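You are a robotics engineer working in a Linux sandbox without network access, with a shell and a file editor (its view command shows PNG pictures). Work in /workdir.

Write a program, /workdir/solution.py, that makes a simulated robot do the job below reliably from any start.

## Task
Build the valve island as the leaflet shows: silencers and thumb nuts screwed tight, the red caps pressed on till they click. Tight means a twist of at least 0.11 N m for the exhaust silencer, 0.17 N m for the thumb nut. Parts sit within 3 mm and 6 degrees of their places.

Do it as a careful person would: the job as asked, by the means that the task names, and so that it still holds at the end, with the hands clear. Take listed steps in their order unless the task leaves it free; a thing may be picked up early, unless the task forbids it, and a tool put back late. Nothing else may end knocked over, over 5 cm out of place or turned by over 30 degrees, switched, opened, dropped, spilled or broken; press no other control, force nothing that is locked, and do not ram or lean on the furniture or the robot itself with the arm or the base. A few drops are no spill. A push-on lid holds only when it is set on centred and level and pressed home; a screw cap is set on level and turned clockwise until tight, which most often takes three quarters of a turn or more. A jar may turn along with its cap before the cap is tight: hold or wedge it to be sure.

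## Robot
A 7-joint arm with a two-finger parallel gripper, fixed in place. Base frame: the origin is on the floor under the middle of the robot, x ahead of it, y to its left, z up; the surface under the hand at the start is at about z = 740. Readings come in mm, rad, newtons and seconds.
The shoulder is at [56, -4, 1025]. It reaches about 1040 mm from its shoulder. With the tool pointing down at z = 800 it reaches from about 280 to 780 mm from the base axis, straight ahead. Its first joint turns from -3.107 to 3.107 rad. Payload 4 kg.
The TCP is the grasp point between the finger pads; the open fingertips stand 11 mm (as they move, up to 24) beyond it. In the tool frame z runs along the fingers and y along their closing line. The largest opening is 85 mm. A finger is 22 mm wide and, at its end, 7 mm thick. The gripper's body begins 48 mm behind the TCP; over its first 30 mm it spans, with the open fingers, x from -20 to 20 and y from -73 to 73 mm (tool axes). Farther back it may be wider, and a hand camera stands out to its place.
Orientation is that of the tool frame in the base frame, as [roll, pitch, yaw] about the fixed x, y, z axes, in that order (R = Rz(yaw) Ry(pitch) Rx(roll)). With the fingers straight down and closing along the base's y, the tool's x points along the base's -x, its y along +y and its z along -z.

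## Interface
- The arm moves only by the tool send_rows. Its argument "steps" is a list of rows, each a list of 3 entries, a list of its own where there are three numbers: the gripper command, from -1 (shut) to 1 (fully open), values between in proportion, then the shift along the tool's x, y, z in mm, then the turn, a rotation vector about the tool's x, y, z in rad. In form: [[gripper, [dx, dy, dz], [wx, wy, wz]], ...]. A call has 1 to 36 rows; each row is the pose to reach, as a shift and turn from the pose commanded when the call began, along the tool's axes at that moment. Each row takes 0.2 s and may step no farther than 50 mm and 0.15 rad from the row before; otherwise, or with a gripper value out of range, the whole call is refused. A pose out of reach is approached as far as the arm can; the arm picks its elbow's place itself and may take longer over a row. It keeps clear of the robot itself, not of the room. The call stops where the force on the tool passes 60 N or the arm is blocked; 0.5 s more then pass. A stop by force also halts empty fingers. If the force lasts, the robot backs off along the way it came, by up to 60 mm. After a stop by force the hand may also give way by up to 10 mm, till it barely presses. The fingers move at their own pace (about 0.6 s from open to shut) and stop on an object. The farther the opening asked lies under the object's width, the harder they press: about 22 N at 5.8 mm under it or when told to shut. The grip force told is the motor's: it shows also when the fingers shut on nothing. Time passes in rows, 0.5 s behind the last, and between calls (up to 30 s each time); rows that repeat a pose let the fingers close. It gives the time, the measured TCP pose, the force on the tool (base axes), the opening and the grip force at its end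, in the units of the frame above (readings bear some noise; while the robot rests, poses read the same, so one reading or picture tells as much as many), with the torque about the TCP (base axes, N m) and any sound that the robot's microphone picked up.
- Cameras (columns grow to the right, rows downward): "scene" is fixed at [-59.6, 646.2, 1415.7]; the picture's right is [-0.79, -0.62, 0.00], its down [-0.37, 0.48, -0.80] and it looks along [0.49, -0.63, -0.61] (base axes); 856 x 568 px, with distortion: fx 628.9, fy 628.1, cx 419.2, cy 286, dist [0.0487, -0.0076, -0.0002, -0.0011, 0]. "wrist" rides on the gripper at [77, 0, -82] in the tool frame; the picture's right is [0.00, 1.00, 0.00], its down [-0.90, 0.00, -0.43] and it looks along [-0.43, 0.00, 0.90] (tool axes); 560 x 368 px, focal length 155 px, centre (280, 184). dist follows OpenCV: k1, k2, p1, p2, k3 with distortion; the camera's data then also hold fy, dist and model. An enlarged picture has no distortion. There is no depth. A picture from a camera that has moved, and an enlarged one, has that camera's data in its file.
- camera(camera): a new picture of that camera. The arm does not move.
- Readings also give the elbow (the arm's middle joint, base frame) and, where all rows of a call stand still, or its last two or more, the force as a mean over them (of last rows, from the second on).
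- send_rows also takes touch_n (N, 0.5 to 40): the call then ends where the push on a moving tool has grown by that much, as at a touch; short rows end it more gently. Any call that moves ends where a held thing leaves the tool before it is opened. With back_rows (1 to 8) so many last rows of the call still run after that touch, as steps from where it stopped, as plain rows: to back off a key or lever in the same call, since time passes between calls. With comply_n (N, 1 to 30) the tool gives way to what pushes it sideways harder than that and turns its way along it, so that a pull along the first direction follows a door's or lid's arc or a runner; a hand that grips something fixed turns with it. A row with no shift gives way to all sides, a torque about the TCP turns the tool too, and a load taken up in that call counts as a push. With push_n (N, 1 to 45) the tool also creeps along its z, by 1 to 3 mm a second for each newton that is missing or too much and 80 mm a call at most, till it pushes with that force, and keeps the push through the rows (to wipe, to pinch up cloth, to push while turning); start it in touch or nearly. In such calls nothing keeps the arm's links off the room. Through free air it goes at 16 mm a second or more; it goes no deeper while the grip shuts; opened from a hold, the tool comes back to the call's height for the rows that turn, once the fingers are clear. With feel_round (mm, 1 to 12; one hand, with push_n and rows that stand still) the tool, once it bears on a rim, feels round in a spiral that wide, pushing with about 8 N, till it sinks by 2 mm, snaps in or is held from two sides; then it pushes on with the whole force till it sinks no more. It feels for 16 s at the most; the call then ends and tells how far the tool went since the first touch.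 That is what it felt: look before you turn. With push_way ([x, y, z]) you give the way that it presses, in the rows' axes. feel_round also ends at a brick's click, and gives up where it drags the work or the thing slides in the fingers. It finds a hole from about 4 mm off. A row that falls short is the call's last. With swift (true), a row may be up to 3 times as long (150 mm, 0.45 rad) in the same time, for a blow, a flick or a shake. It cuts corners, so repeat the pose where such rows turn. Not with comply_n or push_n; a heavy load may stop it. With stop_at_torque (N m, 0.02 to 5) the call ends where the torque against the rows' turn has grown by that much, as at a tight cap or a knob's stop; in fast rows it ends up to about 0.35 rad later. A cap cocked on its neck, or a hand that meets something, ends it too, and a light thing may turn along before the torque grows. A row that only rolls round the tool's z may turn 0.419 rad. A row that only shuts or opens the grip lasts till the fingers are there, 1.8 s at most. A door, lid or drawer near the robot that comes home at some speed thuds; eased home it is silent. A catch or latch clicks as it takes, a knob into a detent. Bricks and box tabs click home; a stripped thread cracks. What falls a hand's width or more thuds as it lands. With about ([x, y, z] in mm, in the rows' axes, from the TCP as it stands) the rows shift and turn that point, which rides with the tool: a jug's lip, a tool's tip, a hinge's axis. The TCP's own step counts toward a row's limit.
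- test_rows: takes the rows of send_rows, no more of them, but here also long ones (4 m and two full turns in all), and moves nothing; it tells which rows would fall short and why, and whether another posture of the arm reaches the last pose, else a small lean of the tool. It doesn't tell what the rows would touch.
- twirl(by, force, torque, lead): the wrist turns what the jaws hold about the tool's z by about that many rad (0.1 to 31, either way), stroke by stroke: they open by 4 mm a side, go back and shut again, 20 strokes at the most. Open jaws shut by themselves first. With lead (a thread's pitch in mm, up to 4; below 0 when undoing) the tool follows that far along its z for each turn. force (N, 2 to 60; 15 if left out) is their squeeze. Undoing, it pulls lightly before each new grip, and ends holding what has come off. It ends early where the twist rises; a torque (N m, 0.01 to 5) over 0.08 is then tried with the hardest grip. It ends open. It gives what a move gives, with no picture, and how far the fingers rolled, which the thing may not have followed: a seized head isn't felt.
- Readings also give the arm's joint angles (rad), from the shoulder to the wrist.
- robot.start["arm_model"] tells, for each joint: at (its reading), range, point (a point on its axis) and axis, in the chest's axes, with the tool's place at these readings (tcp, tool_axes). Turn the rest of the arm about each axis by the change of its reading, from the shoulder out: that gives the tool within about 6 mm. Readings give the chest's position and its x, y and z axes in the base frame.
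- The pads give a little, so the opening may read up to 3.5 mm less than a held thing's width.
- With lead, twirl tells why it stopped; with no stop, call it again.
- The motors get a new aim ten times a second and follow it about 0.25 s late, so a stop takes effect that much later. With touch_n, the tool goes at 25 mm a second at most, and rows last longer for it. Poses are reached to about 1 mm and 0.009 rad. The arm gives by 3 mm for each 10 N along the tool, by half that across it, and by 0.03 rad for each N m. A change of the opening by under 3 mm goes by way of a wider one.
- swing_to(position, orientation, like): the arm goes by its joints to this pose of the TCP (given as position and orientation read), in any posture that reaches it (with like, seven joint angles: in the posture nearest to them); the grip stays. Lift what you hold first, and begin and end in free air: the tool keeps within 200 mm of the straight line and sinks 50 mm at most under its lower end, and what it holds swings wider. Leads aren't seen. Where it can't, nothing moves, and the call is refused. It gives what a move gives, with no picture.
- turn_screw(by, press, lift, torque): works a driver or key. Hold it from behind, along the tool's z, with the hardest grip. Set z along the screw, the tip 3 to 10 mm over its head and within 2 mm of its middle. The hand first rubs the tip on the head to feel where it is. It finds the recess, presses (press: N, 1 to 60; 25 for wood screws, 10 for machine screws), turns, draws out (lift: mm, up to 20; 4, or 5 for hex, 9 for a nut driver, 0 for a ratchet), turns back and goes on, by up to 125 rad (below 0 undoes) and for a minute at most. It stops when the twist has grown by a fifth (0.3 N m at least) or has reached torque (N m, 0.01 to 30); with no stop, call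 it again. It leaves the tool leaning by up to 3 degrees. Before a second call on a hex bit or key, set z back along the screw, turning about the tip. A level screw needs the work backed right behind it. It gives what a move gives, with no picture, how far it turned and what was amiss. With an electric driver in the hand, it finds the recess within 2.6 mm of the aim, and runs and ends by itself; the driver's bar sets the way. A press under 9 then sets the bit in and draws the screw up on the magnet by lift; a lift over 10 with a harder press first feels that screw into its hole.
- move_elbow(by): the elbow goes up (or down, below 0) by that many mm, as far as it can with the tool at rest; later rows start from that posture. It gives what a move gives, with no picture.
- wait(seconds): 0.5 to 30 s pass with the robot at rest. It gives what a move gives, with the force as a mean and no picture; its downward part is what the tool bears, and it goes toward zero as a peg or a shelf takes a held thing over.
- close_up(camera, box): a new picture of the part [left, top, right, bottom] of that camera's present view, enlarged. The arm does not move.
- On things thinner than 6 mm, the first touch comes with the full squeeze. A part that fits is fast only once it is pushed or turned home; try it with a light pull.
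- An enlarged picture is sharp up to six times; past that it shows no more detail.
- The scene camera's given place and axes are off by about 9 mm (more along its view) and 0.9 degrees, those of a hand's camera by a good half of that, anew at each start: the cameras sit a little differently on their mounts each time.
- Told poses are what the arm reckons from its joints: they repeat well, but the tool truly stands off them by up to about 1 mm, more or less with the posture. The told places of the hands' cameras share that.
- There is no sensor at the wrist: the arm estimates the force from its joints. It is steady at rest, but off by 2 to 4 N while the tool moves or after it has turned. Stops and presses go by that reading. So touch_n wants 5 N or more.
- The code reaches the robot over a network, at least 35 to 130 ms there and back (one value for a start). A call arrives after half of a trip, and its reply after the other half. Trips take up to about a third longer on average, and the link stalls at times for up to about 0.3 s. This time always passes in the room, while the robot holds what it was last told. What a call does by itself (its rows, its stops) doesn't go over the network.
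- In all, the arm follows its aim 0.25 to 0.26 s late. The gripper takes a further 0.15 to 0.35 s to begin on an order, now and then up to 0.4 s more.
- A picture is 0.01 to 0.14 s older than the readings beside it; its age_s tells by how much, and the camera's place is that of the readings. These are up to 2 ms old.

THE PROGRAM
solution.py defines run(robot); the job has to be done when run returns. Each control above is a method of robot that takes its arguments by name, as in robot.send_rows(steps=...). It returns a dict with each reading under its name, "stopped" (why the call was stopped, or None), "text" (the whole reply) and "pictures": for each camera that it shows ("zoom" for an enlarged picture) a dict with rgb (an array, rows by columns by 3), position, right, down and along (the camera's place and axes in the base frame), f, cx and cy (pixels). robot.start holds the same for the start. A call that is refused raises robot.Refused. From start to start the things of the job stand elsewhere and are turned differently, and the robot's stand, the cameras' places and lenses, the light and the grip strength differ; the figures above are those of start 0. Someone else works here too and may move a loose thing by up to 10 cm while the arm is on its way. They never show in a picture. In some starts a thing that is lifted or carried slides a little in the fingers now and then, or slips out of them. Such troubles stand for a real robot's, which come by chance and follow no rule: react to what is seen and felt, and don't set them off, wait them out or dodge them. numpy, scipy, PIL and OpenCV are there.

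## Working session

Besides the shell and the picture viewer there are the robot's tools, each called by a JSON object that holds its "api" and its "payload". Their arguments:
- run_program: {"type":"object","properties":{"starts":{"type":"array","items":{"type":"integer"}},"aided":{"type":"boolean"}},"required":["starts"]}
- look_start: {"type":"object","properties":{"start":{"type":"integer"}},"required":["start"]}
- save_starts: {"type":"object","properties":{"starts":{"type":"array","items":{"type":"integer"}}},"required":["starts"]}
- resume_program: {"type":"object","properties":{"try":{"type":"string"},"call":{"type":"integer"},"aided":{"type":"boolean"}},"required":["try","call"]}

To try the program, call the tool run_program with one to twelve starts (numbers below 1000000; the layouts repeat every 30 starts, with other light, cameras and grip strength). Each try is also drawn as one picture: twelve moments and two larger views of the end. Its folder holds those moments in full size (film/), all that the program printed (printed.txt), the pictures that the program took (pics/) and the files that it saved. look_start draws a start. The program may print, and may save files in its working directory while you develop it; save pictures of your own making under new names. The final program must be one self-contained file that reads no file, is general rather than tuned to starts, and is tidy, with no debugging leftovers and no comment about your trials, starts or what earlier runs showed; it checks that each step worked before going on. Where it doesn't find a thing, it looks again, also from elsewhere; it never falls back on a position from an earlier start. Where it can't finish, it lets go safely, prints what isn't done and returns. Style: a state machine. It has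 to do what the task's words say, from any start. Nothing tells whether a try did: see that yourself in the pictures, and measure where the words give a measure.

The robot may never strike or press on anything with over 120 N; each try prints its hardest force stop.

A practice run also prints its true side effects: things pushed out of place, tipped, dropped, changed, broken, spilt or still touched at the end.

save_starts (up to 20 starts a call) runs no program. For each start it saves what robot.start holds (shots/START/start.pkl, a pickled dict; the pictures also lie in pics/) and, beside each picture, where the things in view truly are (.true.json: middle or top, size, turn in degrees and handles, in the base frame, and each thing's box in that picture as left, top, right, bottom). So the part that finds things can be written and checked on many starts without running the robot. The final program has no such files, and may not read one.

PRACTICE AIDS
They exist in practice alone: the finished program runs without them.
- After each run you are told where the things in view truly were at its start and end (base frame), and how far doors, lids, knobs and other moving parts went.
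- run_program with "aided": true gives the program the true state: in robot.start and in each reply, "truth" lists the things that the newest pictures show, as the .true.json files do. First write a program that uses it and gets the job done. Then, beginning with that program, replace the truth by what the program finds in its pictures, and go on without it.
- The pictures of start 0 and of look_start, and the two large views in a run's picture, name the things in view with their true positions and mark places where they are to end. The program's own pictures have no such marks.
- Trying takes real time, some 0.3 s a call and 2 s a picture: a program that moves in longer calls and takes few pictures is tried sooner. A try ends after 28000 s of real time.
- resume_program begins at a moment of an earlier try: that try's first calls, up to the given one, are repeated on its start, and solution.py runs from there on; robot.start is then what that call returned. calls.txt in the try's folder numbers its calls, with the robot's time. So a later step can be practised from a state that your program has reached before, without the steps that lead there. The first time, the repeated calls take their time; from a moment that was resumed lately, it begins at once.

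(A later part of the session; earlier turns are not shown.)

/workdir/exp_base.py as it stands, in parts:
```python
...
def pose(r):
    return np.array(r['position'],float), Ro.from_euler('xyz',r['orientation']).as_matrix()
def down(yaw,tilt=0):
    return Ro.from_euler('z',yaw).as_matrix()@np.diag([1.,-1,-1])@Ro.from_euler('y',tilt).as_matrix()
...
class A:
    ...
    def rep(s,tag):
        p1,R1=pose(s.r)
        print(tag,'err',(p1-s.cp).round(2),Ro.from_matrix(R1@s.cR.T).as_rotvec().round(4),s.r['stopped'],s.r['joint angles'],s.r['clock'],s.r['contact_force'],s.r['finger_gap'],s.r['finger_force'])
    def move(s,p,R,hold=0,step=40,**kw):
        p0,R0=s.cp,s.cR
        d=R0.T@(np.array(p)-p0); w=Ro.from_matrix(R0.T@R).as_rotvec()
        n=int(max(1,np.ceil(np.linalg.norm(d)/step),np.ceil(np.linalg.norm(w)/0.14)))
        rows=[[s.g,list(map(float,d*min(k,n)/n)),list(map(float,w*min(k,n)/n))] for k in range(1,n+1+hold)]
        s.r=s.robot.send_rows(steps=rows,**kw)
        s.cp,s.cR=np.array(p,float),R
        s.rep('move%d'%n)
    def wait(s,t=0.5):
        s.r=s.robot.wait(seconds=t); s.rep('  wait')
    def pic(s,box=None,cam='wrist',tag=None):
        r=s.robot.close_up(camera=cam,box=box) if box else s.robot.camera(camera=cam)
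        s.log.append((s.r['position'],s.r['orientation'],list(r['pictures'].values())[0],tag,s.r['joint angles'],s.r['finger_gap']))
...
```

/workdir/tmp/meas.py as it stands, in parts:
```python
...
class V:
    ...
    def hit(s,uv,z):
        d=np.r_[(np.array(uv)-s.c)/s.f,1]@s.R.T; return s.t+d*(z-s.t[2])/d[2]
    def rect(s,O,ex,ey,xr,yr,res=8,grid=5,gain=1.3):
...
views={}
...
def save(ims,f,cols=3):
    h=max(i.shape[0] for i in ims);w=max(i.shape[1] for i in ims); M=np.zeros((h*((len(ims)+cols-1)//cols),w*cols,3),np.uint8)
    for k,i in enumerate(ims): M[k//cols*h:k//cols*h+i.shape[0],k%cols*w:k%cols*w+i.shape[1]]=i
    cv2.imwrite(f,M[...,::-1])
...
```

View /workdir/tmp/a.png

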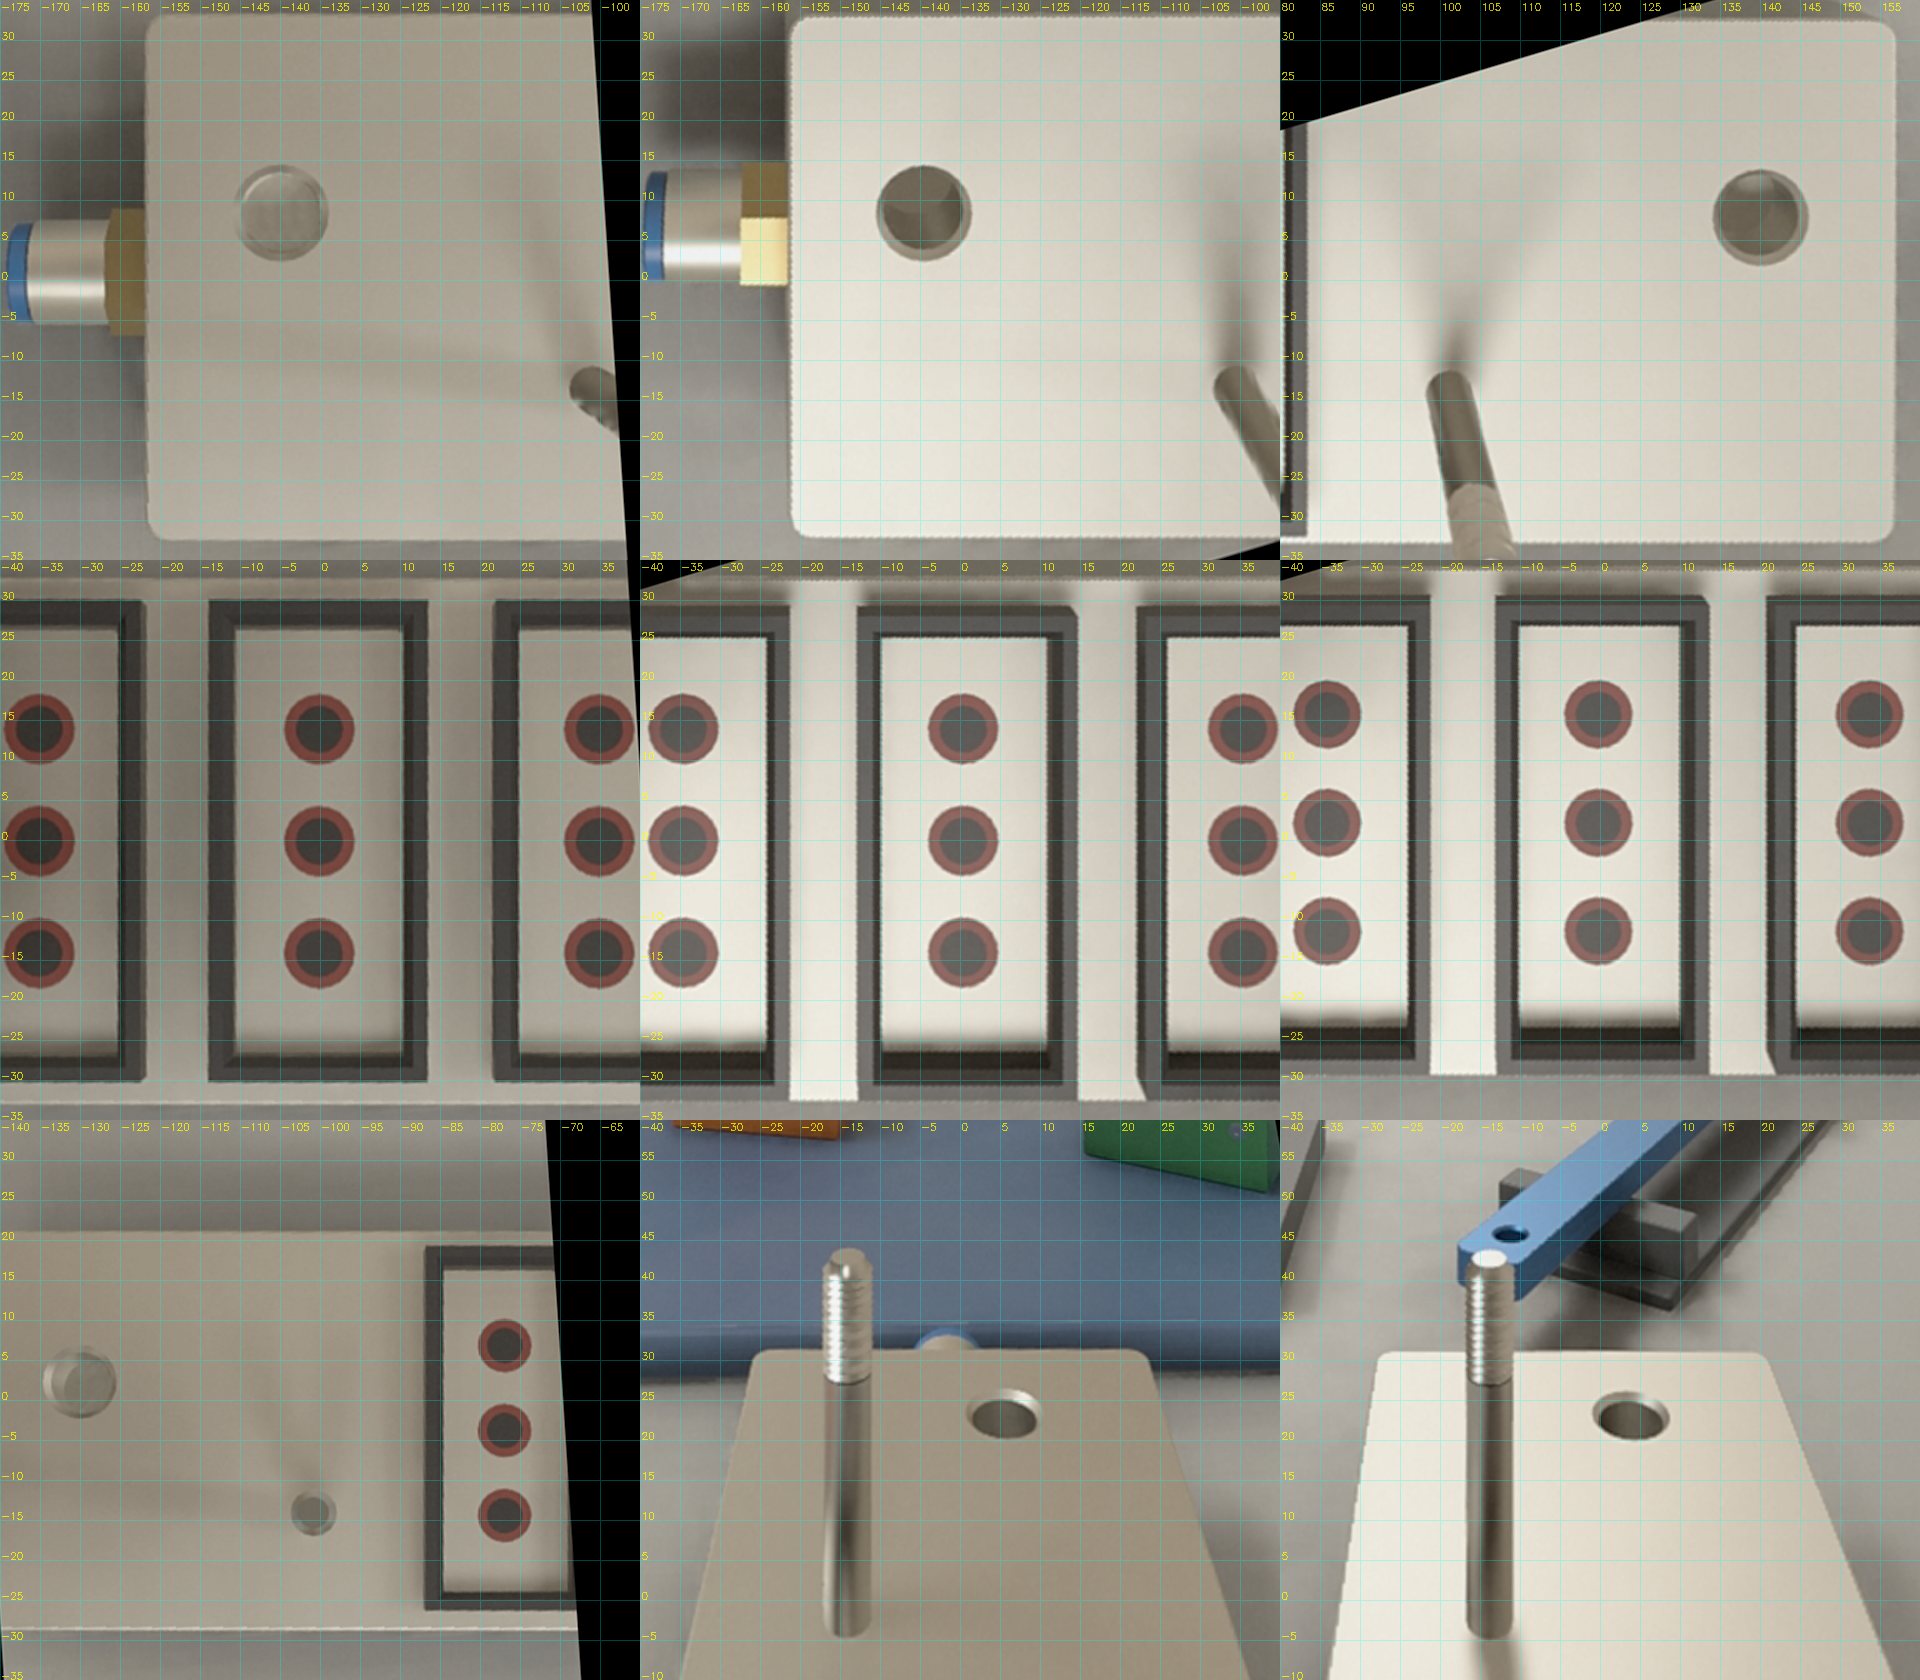

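```bash
cd /workdir; cat > tmp/meas2.py <<'EOF'
import sys; sys.path.insert(0,'tmp')
from meas import *
def cen(tag,z,f):
    v=views[tag][0]; m=f(v.rgb.astype(float)).astype(np.uint8); m=cv2.morphologyEx(m,cv2.MORPH_CLOSE,np.ones((9,9)))
    n,lab,st,ce=cv2.connectedComponentsWithStats(m); i=1+np.argmin([np.hypot(*(c-[280,184]))+1e4*(a<1500) for c,a in zip(ce[1:],st[1:,4])])
    P=v.hit(ce[i],z); print(tag,P); return P
ims=[]
for tag,z,z0,f in (('nut',758,740,lambda a:a.mean(2)<70),('sil',757,740,lambda a:a[...,0]>1.6*a[...,2]),('coil',765,740,lambda a:a.mean(2)<70),('cap',755,744,lambda a:a[...,0]>1.6*a[...,2])):
    P=cen(tag,z,f)
    for k in (1,3):
        v=views[tag][k]; d=P-v.t; print('  elev',np.degrees(np.arctan2(-d[2],np.hypot(*d[:2])))); d[2]=0; d/=np.linalg.norm(d)
        ims.append(v.rect([P[0],P[1],z0+.2],np.cross(d,EZ),EZ,(-16,16),(-8,48 if tag=='sil' else 36),res=12,grid=2))
save(ims,'tmp/a.png',4)
a=np.radians(-43); ex=np.array([np.cos(a),np.sin(a),0]); ey=np.array([-np.sin(a),np.cos(a),0]); O=np.array([355,-7,740.2])
v=views['valve']; ims=[v[0].rect(O+28*EZ,ey,-ex,(-35,35),(-25,25)),v[0].rect(O+62*EZ,ey,-ex,(-35,35),(-25,25)),v[2].rect(O+28*EZ,ey,-ex,(-35,35),(-25,25)),v[2].rect(O+62*EZ,ey,-ex,(-35,35),(-25,25))]
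a=np.radians(-59); ex=np.array([np.cos(a),np.sin(a),0]); ey=np.array([-np.sin(a),np.cos(a),0]); O=np.array([508,-410,764.2])
ims+=[views['barend'][0].rect(O,ex,ey,(-120,-50),(-25,25)),views['barend'][2].rect(O,ex,ey,(-120,-50),(-25,25))]
ims+=[views['bar'][0].rect(O,ex,ey,(-140,140),(-100,100),res=2,grid=20),views['bar'][2].rect(O-8*EZ,ex,ey,(-140,140),(-100,100),res=2,grid=20)]
ims+=[views['holder'][0].rect([372,-365,752],EX,EY,(-70,70),(-50,50),res=4,grid=10)]
ims+=[views['holder'][k].rgb for k in (1,2)]+[views['block'][2].rgb]
save(ims,'tmp/b.png',3)
EOF
python3 tmp/meas2.py
```

```text
nut [ 296.88 -221.83  758.  ]
  elev 32.740877781494014
  elev 29.956642120078957
sil [350.44 -84.42 757.  ]
  elev 36.19238990243445
  elev 32.71035421912786
coil [582.6  14.4 765. ]
  elev 30.529168261210632
  elev 30.692479259271483
cap [612.17 202.36 755.  ]
  elev 32.4898637196936
  elev 32.61620612742937
```

View /workdir/tmp/a.png

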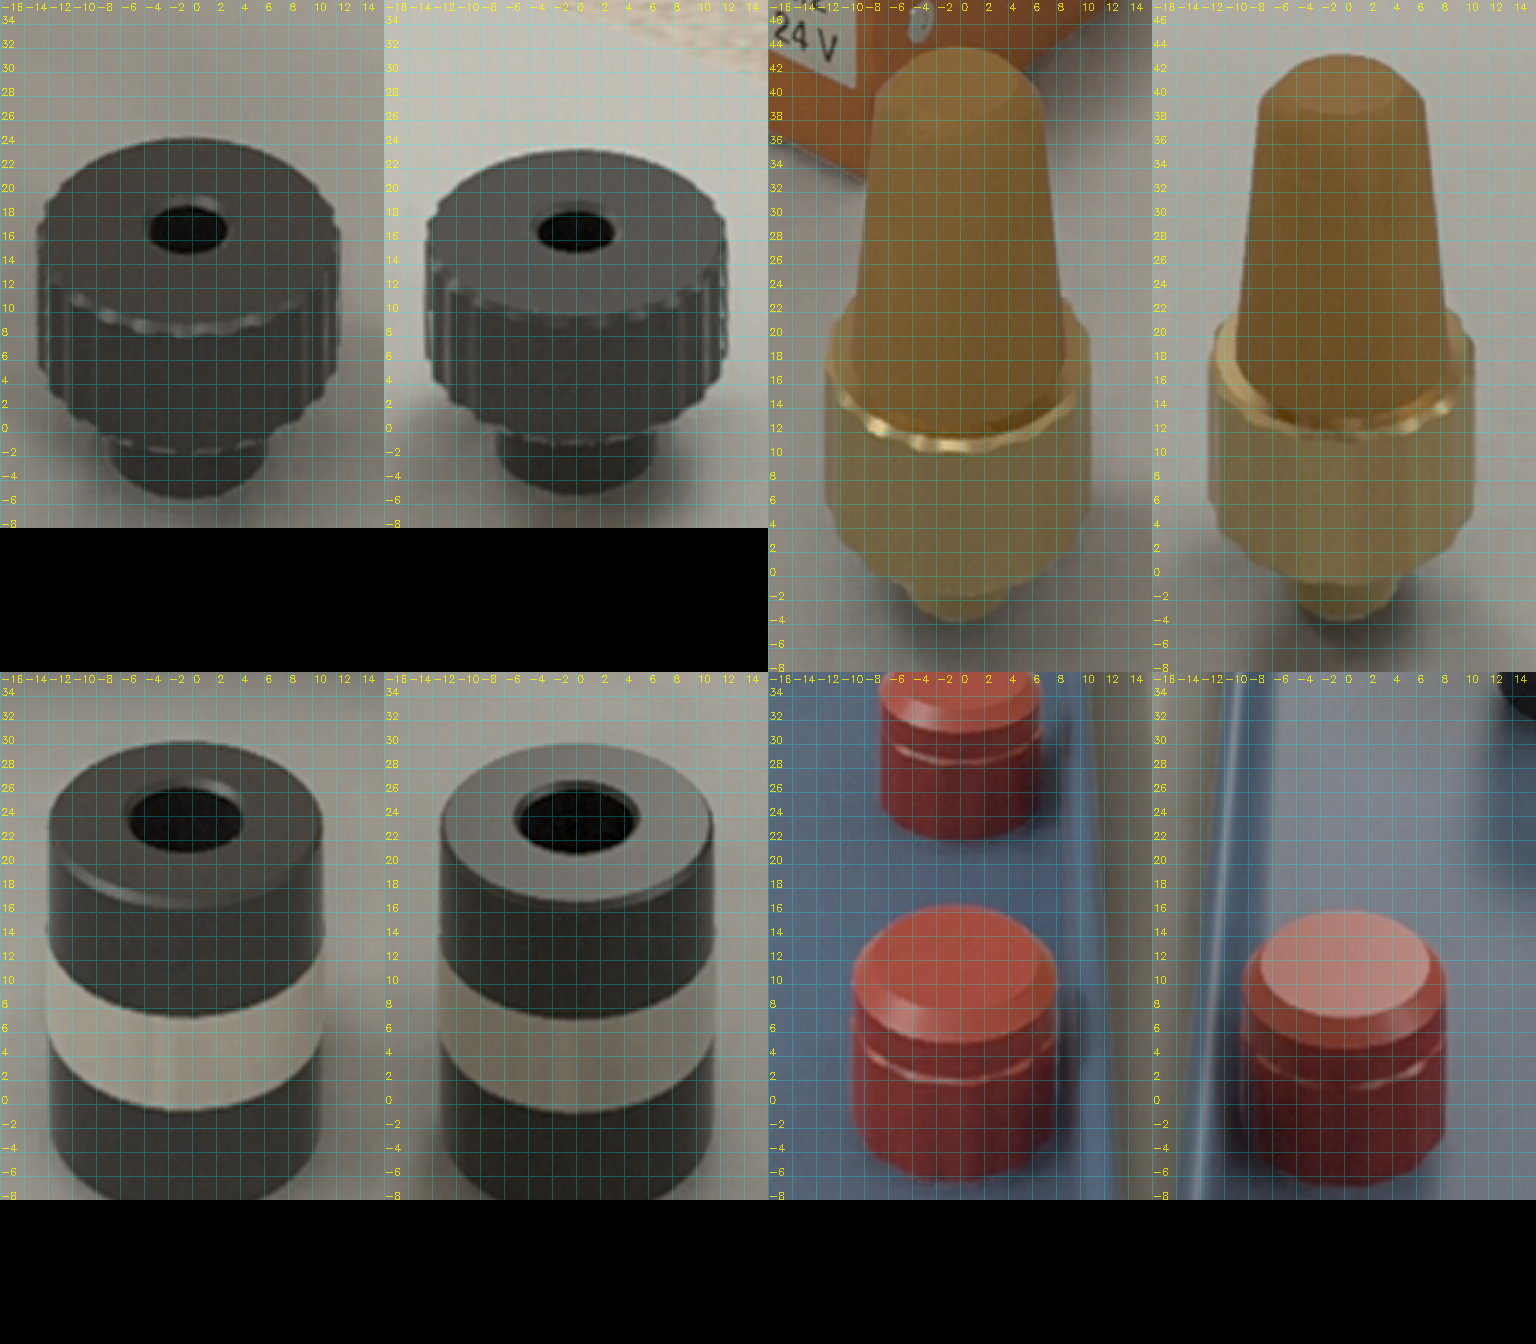

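View /workdir/tmp/b.png

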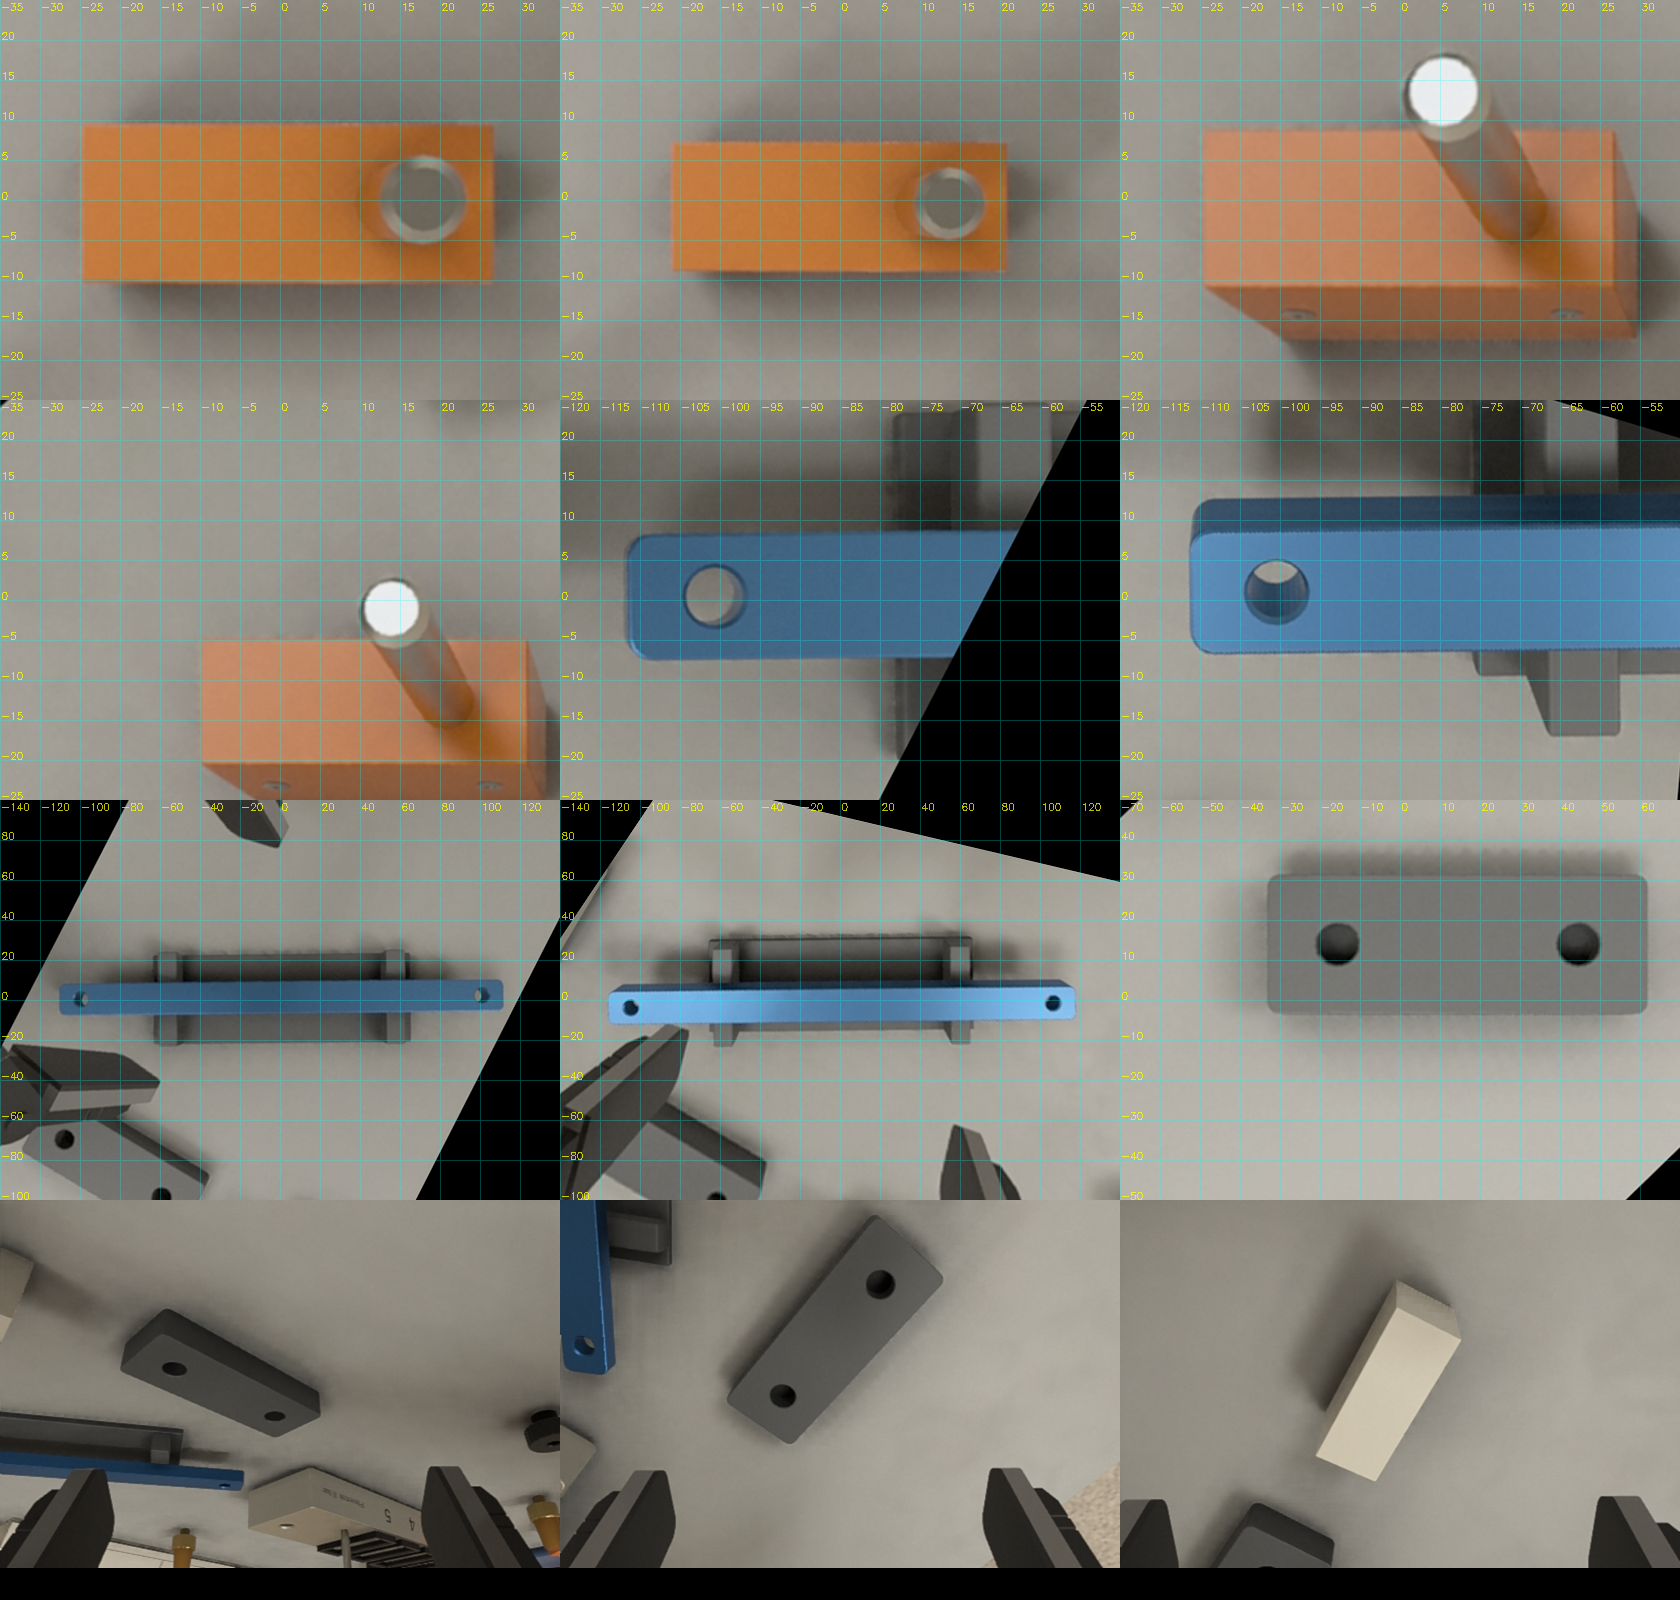

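```bash
cd /workdir; cat exp_base.py > solution.py; cat >> solution.py <<'EOF'
def run(robot):
    a=A(robot)
    sc=robot.start['pictures']['scene']
    def szoom(P,z,tag):
        c=np.array([sc['right'],sc['down'],sc['along']])@(P-sc['position']); u=sc['cx']+sc['f']*c[0]/c[2]; v=sc['cy']+sc['f']*c[1]/c[2]
        w,h=428/z,284/z; u=np.clip(u,w,856-w); v=np.clip(v,h,568-h)
        a.pic([int(round(x)) for x in (u-w,v-h,u+w,v+h)],cam='scene',tag=tag)
    P=np.array([400,150,900.])
    d=P-sc['position']; az=np.arctan2(d[1],d[0]); el=np.arctan2(-d[2],np.hypot(*d[:2])); print(az,el)
    a.move([400,0,1000],down(-1.6)); 
    R=down(az,-el)
    a.move(P,R,hold=2)
    r=robot.move_elbow(by=200); a.r=r; a.rep('elbow'); print(r['text'])
    for gap in (85,62,45,30,20,0):
        a.g=gap/42.5-1; a.move(P,R,hold=4); szoom(P-R[:,2]*70,3.2,'front'); a.pic(tag='w'); a.pic([140,130,420,314],tag='wz')
    R=R@Ro.from_euler('z',-np.pi/2).as_matrix(); a.g=30/42.5-1
    a.move(P,R,hold=3); szoom(P-R[:,2]*90,2.6,'side')
    a.move([330,-150,900],down(-1.0)); 
    for gap in (30,62):
        a.g=gap/42.5-1
        a.move([300,-150,780],down(-1.0),hold=3); a.move([300,-150,750],down(-1.0),step=2,touch_n=5); print(a.r['text']); a.wait(); a.cp,a.cR=pose(a.r)
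        a.move(a.cp+[0,0,20],a.cR); a.cp,a.cR=pose(a.r)
    a.move([330,-150,900],down(-1.0)); 
    a.save()
EOF
```

```text
(no output)
```

{"api": "run_program", "payload": {"starts": [0]}}

```text
start 0: the program ran to its end; ended at 41 s after 39 calls; force stops 0; side effects: none; picture: runs/006_start0/film.png
truly, at the start (base frame, mm): green air valve middle [286.0, 63.0, 771.0], turned 58.0 degrees; solenoid coil middle [583.0, 130.0, 756.0], turned 28.0 degrees; green air valve middle [533.0, 179.0, 775.0], turned -114.0 degrees; solenoid coil middle [552.0, 409.0, 752.0], turned -54.0 degrees; orange air valve middle [412.0, 207.0, 775.0], turned 79.0 degrees; solenoid coil middle [582.0, 14.0, 752.0], turned 86.0 degrees; orange air valve middle [355.0, -7.0, 771.0], turned -43.0 degrees; solenoid coil middle [326.0, 382.0, 752.0], turned -115.0 degrees; blanking block middle [392.0, -499.0, 754.0], turned 6.0 degrees; clamp bar middle [508.0, -410.0, 760.0], turned -59.0 degrees; coil cap middle [611.0, 202.0, 750.0], turned -82.0 degrees; coil cap middle [610.0, 249.0, 750.0], turned 105.0 degrees; coil cap middle [759.0, 137.0, 746.0], turned 176.0 degrees; coil cap middle [627.0, 383.0, 746.0], turned -83.0 degrees; exhaust silencer middle [618.0, -243.0, 761.0], turned -159.0 degrees; thumb nut middle [482.0, -617.0, 749.0], turned -120.0 degrees
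truly, at the end (base frame, mm): green air valve middle [286.0, 63.0, 771.0], turned 58.0 degrees; solenoid coil middle [583.0, 130.0, 756.0], turned 28.0 degrees; green air valve middle [533.0, 179.0, 775.0], turned -114.0 degrees; solenoid coil middle [552.0, 409.0, 752.0], turned -54.0 degrees; orange air valve middle [412.0, 207.0, 775.0], turned 79.0 degrees; solenoid coil middle [582.0, 14.0, 752.0], turned 86.0 degrees; orange air valve middle [355.0, -7.0, 771.0], turned -43.0 degrees; solenoid coil middle [326.0, 382.0, 752.0], turned -115.0 degrees; blanking block middle [392.0, -499.0, 754.0], turned 6.0 degrees; clamp bar middle [508.0, -410.0, 760.0], turned -59.0 degrees; coil cap middle [611.0, 202.0, 750.0], turned -82.0 degrees; coil cap middle [610.0, 249.0, 750.0], turned 105.0 degrees; coil cap middle [759.0, 137.0, 746.0], turned 176.0 degrees; coil cap middle [627.0, 383.0, 746.0], turned -83.0 degrees; exhaust silencer middle [618.0, -243.0, 761.0], turned -159.0 degrees; thumb nut middle [482.0, -617.0, 749.0], turned -120.0 degrees
in row 10: the force on the tool changed by as much as was asked; the commanded pose now lies on the row's line, as far along as the tool got [-0.559, 0.559, 0.005, 2.393, -0.019, 0.19, -0.417] 31.2 [0.6, 0.1, 0.2] 30.0 0.1
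clock: 31.2
position: [300.4, -149.5, 763.5]
orientation: [-3.14, 0.0, -1.0]
contact_force: [0.6, 0.1, 0.2]
moment: [0.01, 0.05, -0.01]
finger_gap: 30.0
finger_force: 0.1
joint angles: [-0.559, 0.559, 0.005, 2.393, -0.019, 0.19, -0.417]
elbow: [245.9, -122.9, 1381.9]
joints allow a turn about the tool's z of: [4.014, -4.887]
chest position: [0.2, -0.1, 1024.7]
chest axes: [[1.0, 0.0, 0.0], [0.0, 1.0, 0.0], [0.0, 0.0, 1.0]]
stopped in row 10: the force on the tool changed by as much as was asked; the commanded pose now lies on the row's line, as far along as the tool got
  wait err [ 0.3  0.5 13.5] [-0.0008 -0.0024  0.    ] None [-0.559, 0.559, 0.005, 2.393, -0.019, 0.19, -0.415] 32.3 [0.6, 0.1, -0.1] 30.0 0.1
move1 err [-0.5  0.   0.1] [0. 0. 0.] None [-0.557, 0.49, 0.009, 2.382, -0.019, 0.267, -0.415] 33.0 [0.4, -0.7, -1.0] 30.0 0.0
move1 err [ 0.7 -0.4 -0.4] [-0.0008 -0.0024  0.    ] None [-0.559, 0.504, 0.009, 2.381, -0.019, 0.255, -0.415] 34.4 [0.6, -0.2, 0.3] 61.9 0.0
move15 err [ 0.4 -0.5  8.4] [-0.0008 -0.0024  0.002 ] stopped in row 13: the force on the tool changed by as much as was asked; the commanded pose now lies on the row's line, as far along as the tool got [-0.56, 0.576, 0.007, 2.393, -0.023, 0.171, -0.41] 37.6 [0.1, 0.0, 0.7] 61.9 0.0
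clock: 37.6
position: [300.4, -150.5, 758.4]
orientation: [-3.14, -0.002, -0.998]
contact_force: [0.1, 0.0, 0.7]
moment: [0.03, -0.06, 0.11]
finger_gap: 61.9
finger_force: 0.0
joint angles: [-0.56, 0.576, 0.007, 2.393, -0.023, 0.171, -0.41]
elbow: [251.0, -126.2, 1377.9]
joints allow a turn about the tool's z of: [4.014, -4.887]
chest position: [0.2, -0.1, 1024.7]
chest axes: [[1.0, 0.0, 0.0], [0.0, 1.0, 0.0], [0.0, 0.0, 1.0]]
stopped in row 13: the force on the tool changed by as much as was asked; the commanded pose now lies on the row's line, as far along as the tool got
  wait err [ 0.4 -0.6  8.4] [-0.0008 -0.0024  0.    ] None [-0.56, 0.576, 0.007, 2.393, -0.023, 0.171, -0.41] 38.7 [-0.1, 0.1, 0.2] 61.9 0.1
move1 err [-0.4  0.2 -0.2] [-0.0017 -0.0011  0.002 ] None [-0.559, 0.508, 0.01, 2.384, -0.023, 0.246, -0.41] 39.4 [0.7, 0.2, -1.5] 61.9 0.0
move4 err [ 1.1 -0.5  0.5] [ 0.0014  0.0052 -0.002 ] None [-0.476, 0.222, 0.04, 2.149, -0.01, 0.777, -0.478] 40.7 [-0.9, 0.1, -1.4] 61.9 0.0
```

```bash
cd /workdir; head -22 runs/006_start0/printed.txt | cut -c1-220; cat > tmp/meas3.py <<'EOF'
import sys; sys.path.insert(0,'tmp')
from meas import *
L=pickle.load(open('runs/006_start0/log.pkl','rb'))
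ims=[]
for p,o,w,tag,j,gap in L:
    R=Ro.from_euler('xyz',o).as_matrix(); p=np.array(p)
    if tag=='front' and round(gap) in (85,62,30):
        ims.append(V(w,np.zeros(6)).rect(p,R[:,1],-R[:,2],(-100,100),(-40,200),res=4,grid=10))
    if tag=='side':
        ims.append(V(w,np.zeros(6)).rect(p,R[:,0],-R[:,2],(-100,110),(-40,200),res=4,grid=10))
save(ims,'tmp/a.png',2)
save([l[2]['rgb'] for l in L if l[3]=='wz'],'tmp/b.png',3)
EOF
python3 tmp/meas3.py
```

```text
-0.8236719933247684 0.6514388848929363
move12 err [ 0.2  0.6 -0.5] [-0.005  -0.0004 -0.001 ] None [-0.351, 0.154, -0.405, 1.864, 0.072, 1.138, -1.681] 3.0 [2.7, -0.7, -3.7] 85.1 0.1
move8 err [-0.2 -0.2  0. ] [-0.0012  0.0006 -0.0024] None [-0.401, 0.735, -0.677, 1.716, -0.127, 1.171, -0.974] 5.5 [2.3, -1.5, -2.2] 85.1 0.0
elbow err [ 0.1 -0.4  0. ] [-0.0012  0.0006 -0.0024] None [-0.103, 0.63, -0.19, 1.728, -0.405, 1.248, -0.682] 7.2 [2.5, -0.5, -1.8] 85.1 0.0
clock: 7.2
position: [400.1, 149.6, 900.0]
orientation: [3.14, 0.651, -0.827]
contact_force: [2.5, -0.5, -1.8]
moment: [-0.04, 0.74, -0.08]
finger_gap: 85.1
finger_force: 0.0
joint angles: [-0.103, 0.63, -0.19, 1.728, -0.405, 1.248, -0.682]
elbow: [305.2, -31.1, 1364.9]
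out of reach, approached as far as the arm can: row 1
chest position: [0.2, -0.1, 1024.7]
chest axes: [[1.0, 0.0, 0.0], [0.0, 1.0, 0.0], [0.0, 0.0, 1.0]]
move1 err [ 0.2 -0.4  0. ] [-0.0027 -0.0007 -0.0024] None [-0.103, 0.632, -0.192, 1.728, -0.405, 1.248, -0.684] 8.8 [2.5, -0.5, -2.0] 85.1 0.1
move1 err [ 0.2 -0.4  0. ] [-0.0027 -0.0007 -0.0024] None [-0.103, 0.632, -0.192, 1.728, -0.405, 1.248, -0.684] 11.1 [2.6, -0.5, -2.3] 61.9 0.1
move1 err [ 0.2 -0.4  0. ] [-0.0027 -0.0007 -0.0024] None [-0.103, 0.632, -0.192, 1.728, -0.405, 1.248, -0.684] 13.2 [2.3, -0.5, -2.4] 45.2 0.0
move1 err [ 0.2 -0.4  0. ] [-0.0027 -0.0007 -0.0024] None [-0.103, 0.632, -0.192, 1.728, -0.405, 1.248, -0.684] 15.3 [2.5, -0.4, -2.3] 30.0 0.1
move1 err [ 0.2 -0.4  0. ] [-0.0027 -0.0007 -0.0024] None [-0.103, 0.632, -0.192, 1.728, -0.405, 1.248, -0.684] 17.5 [2.7, -0.2, -2.3] 20.1 0.1
move1 err [ 0.2 -0.4  0. ] [-0.0027 -0.0007 -0.0024] None [-0.103, 0.632, -0.192, 1.728, -0.405, 1.248, -0.684] 19.6 [2.7, -0.1, -2.5] 0.0 17.3
```

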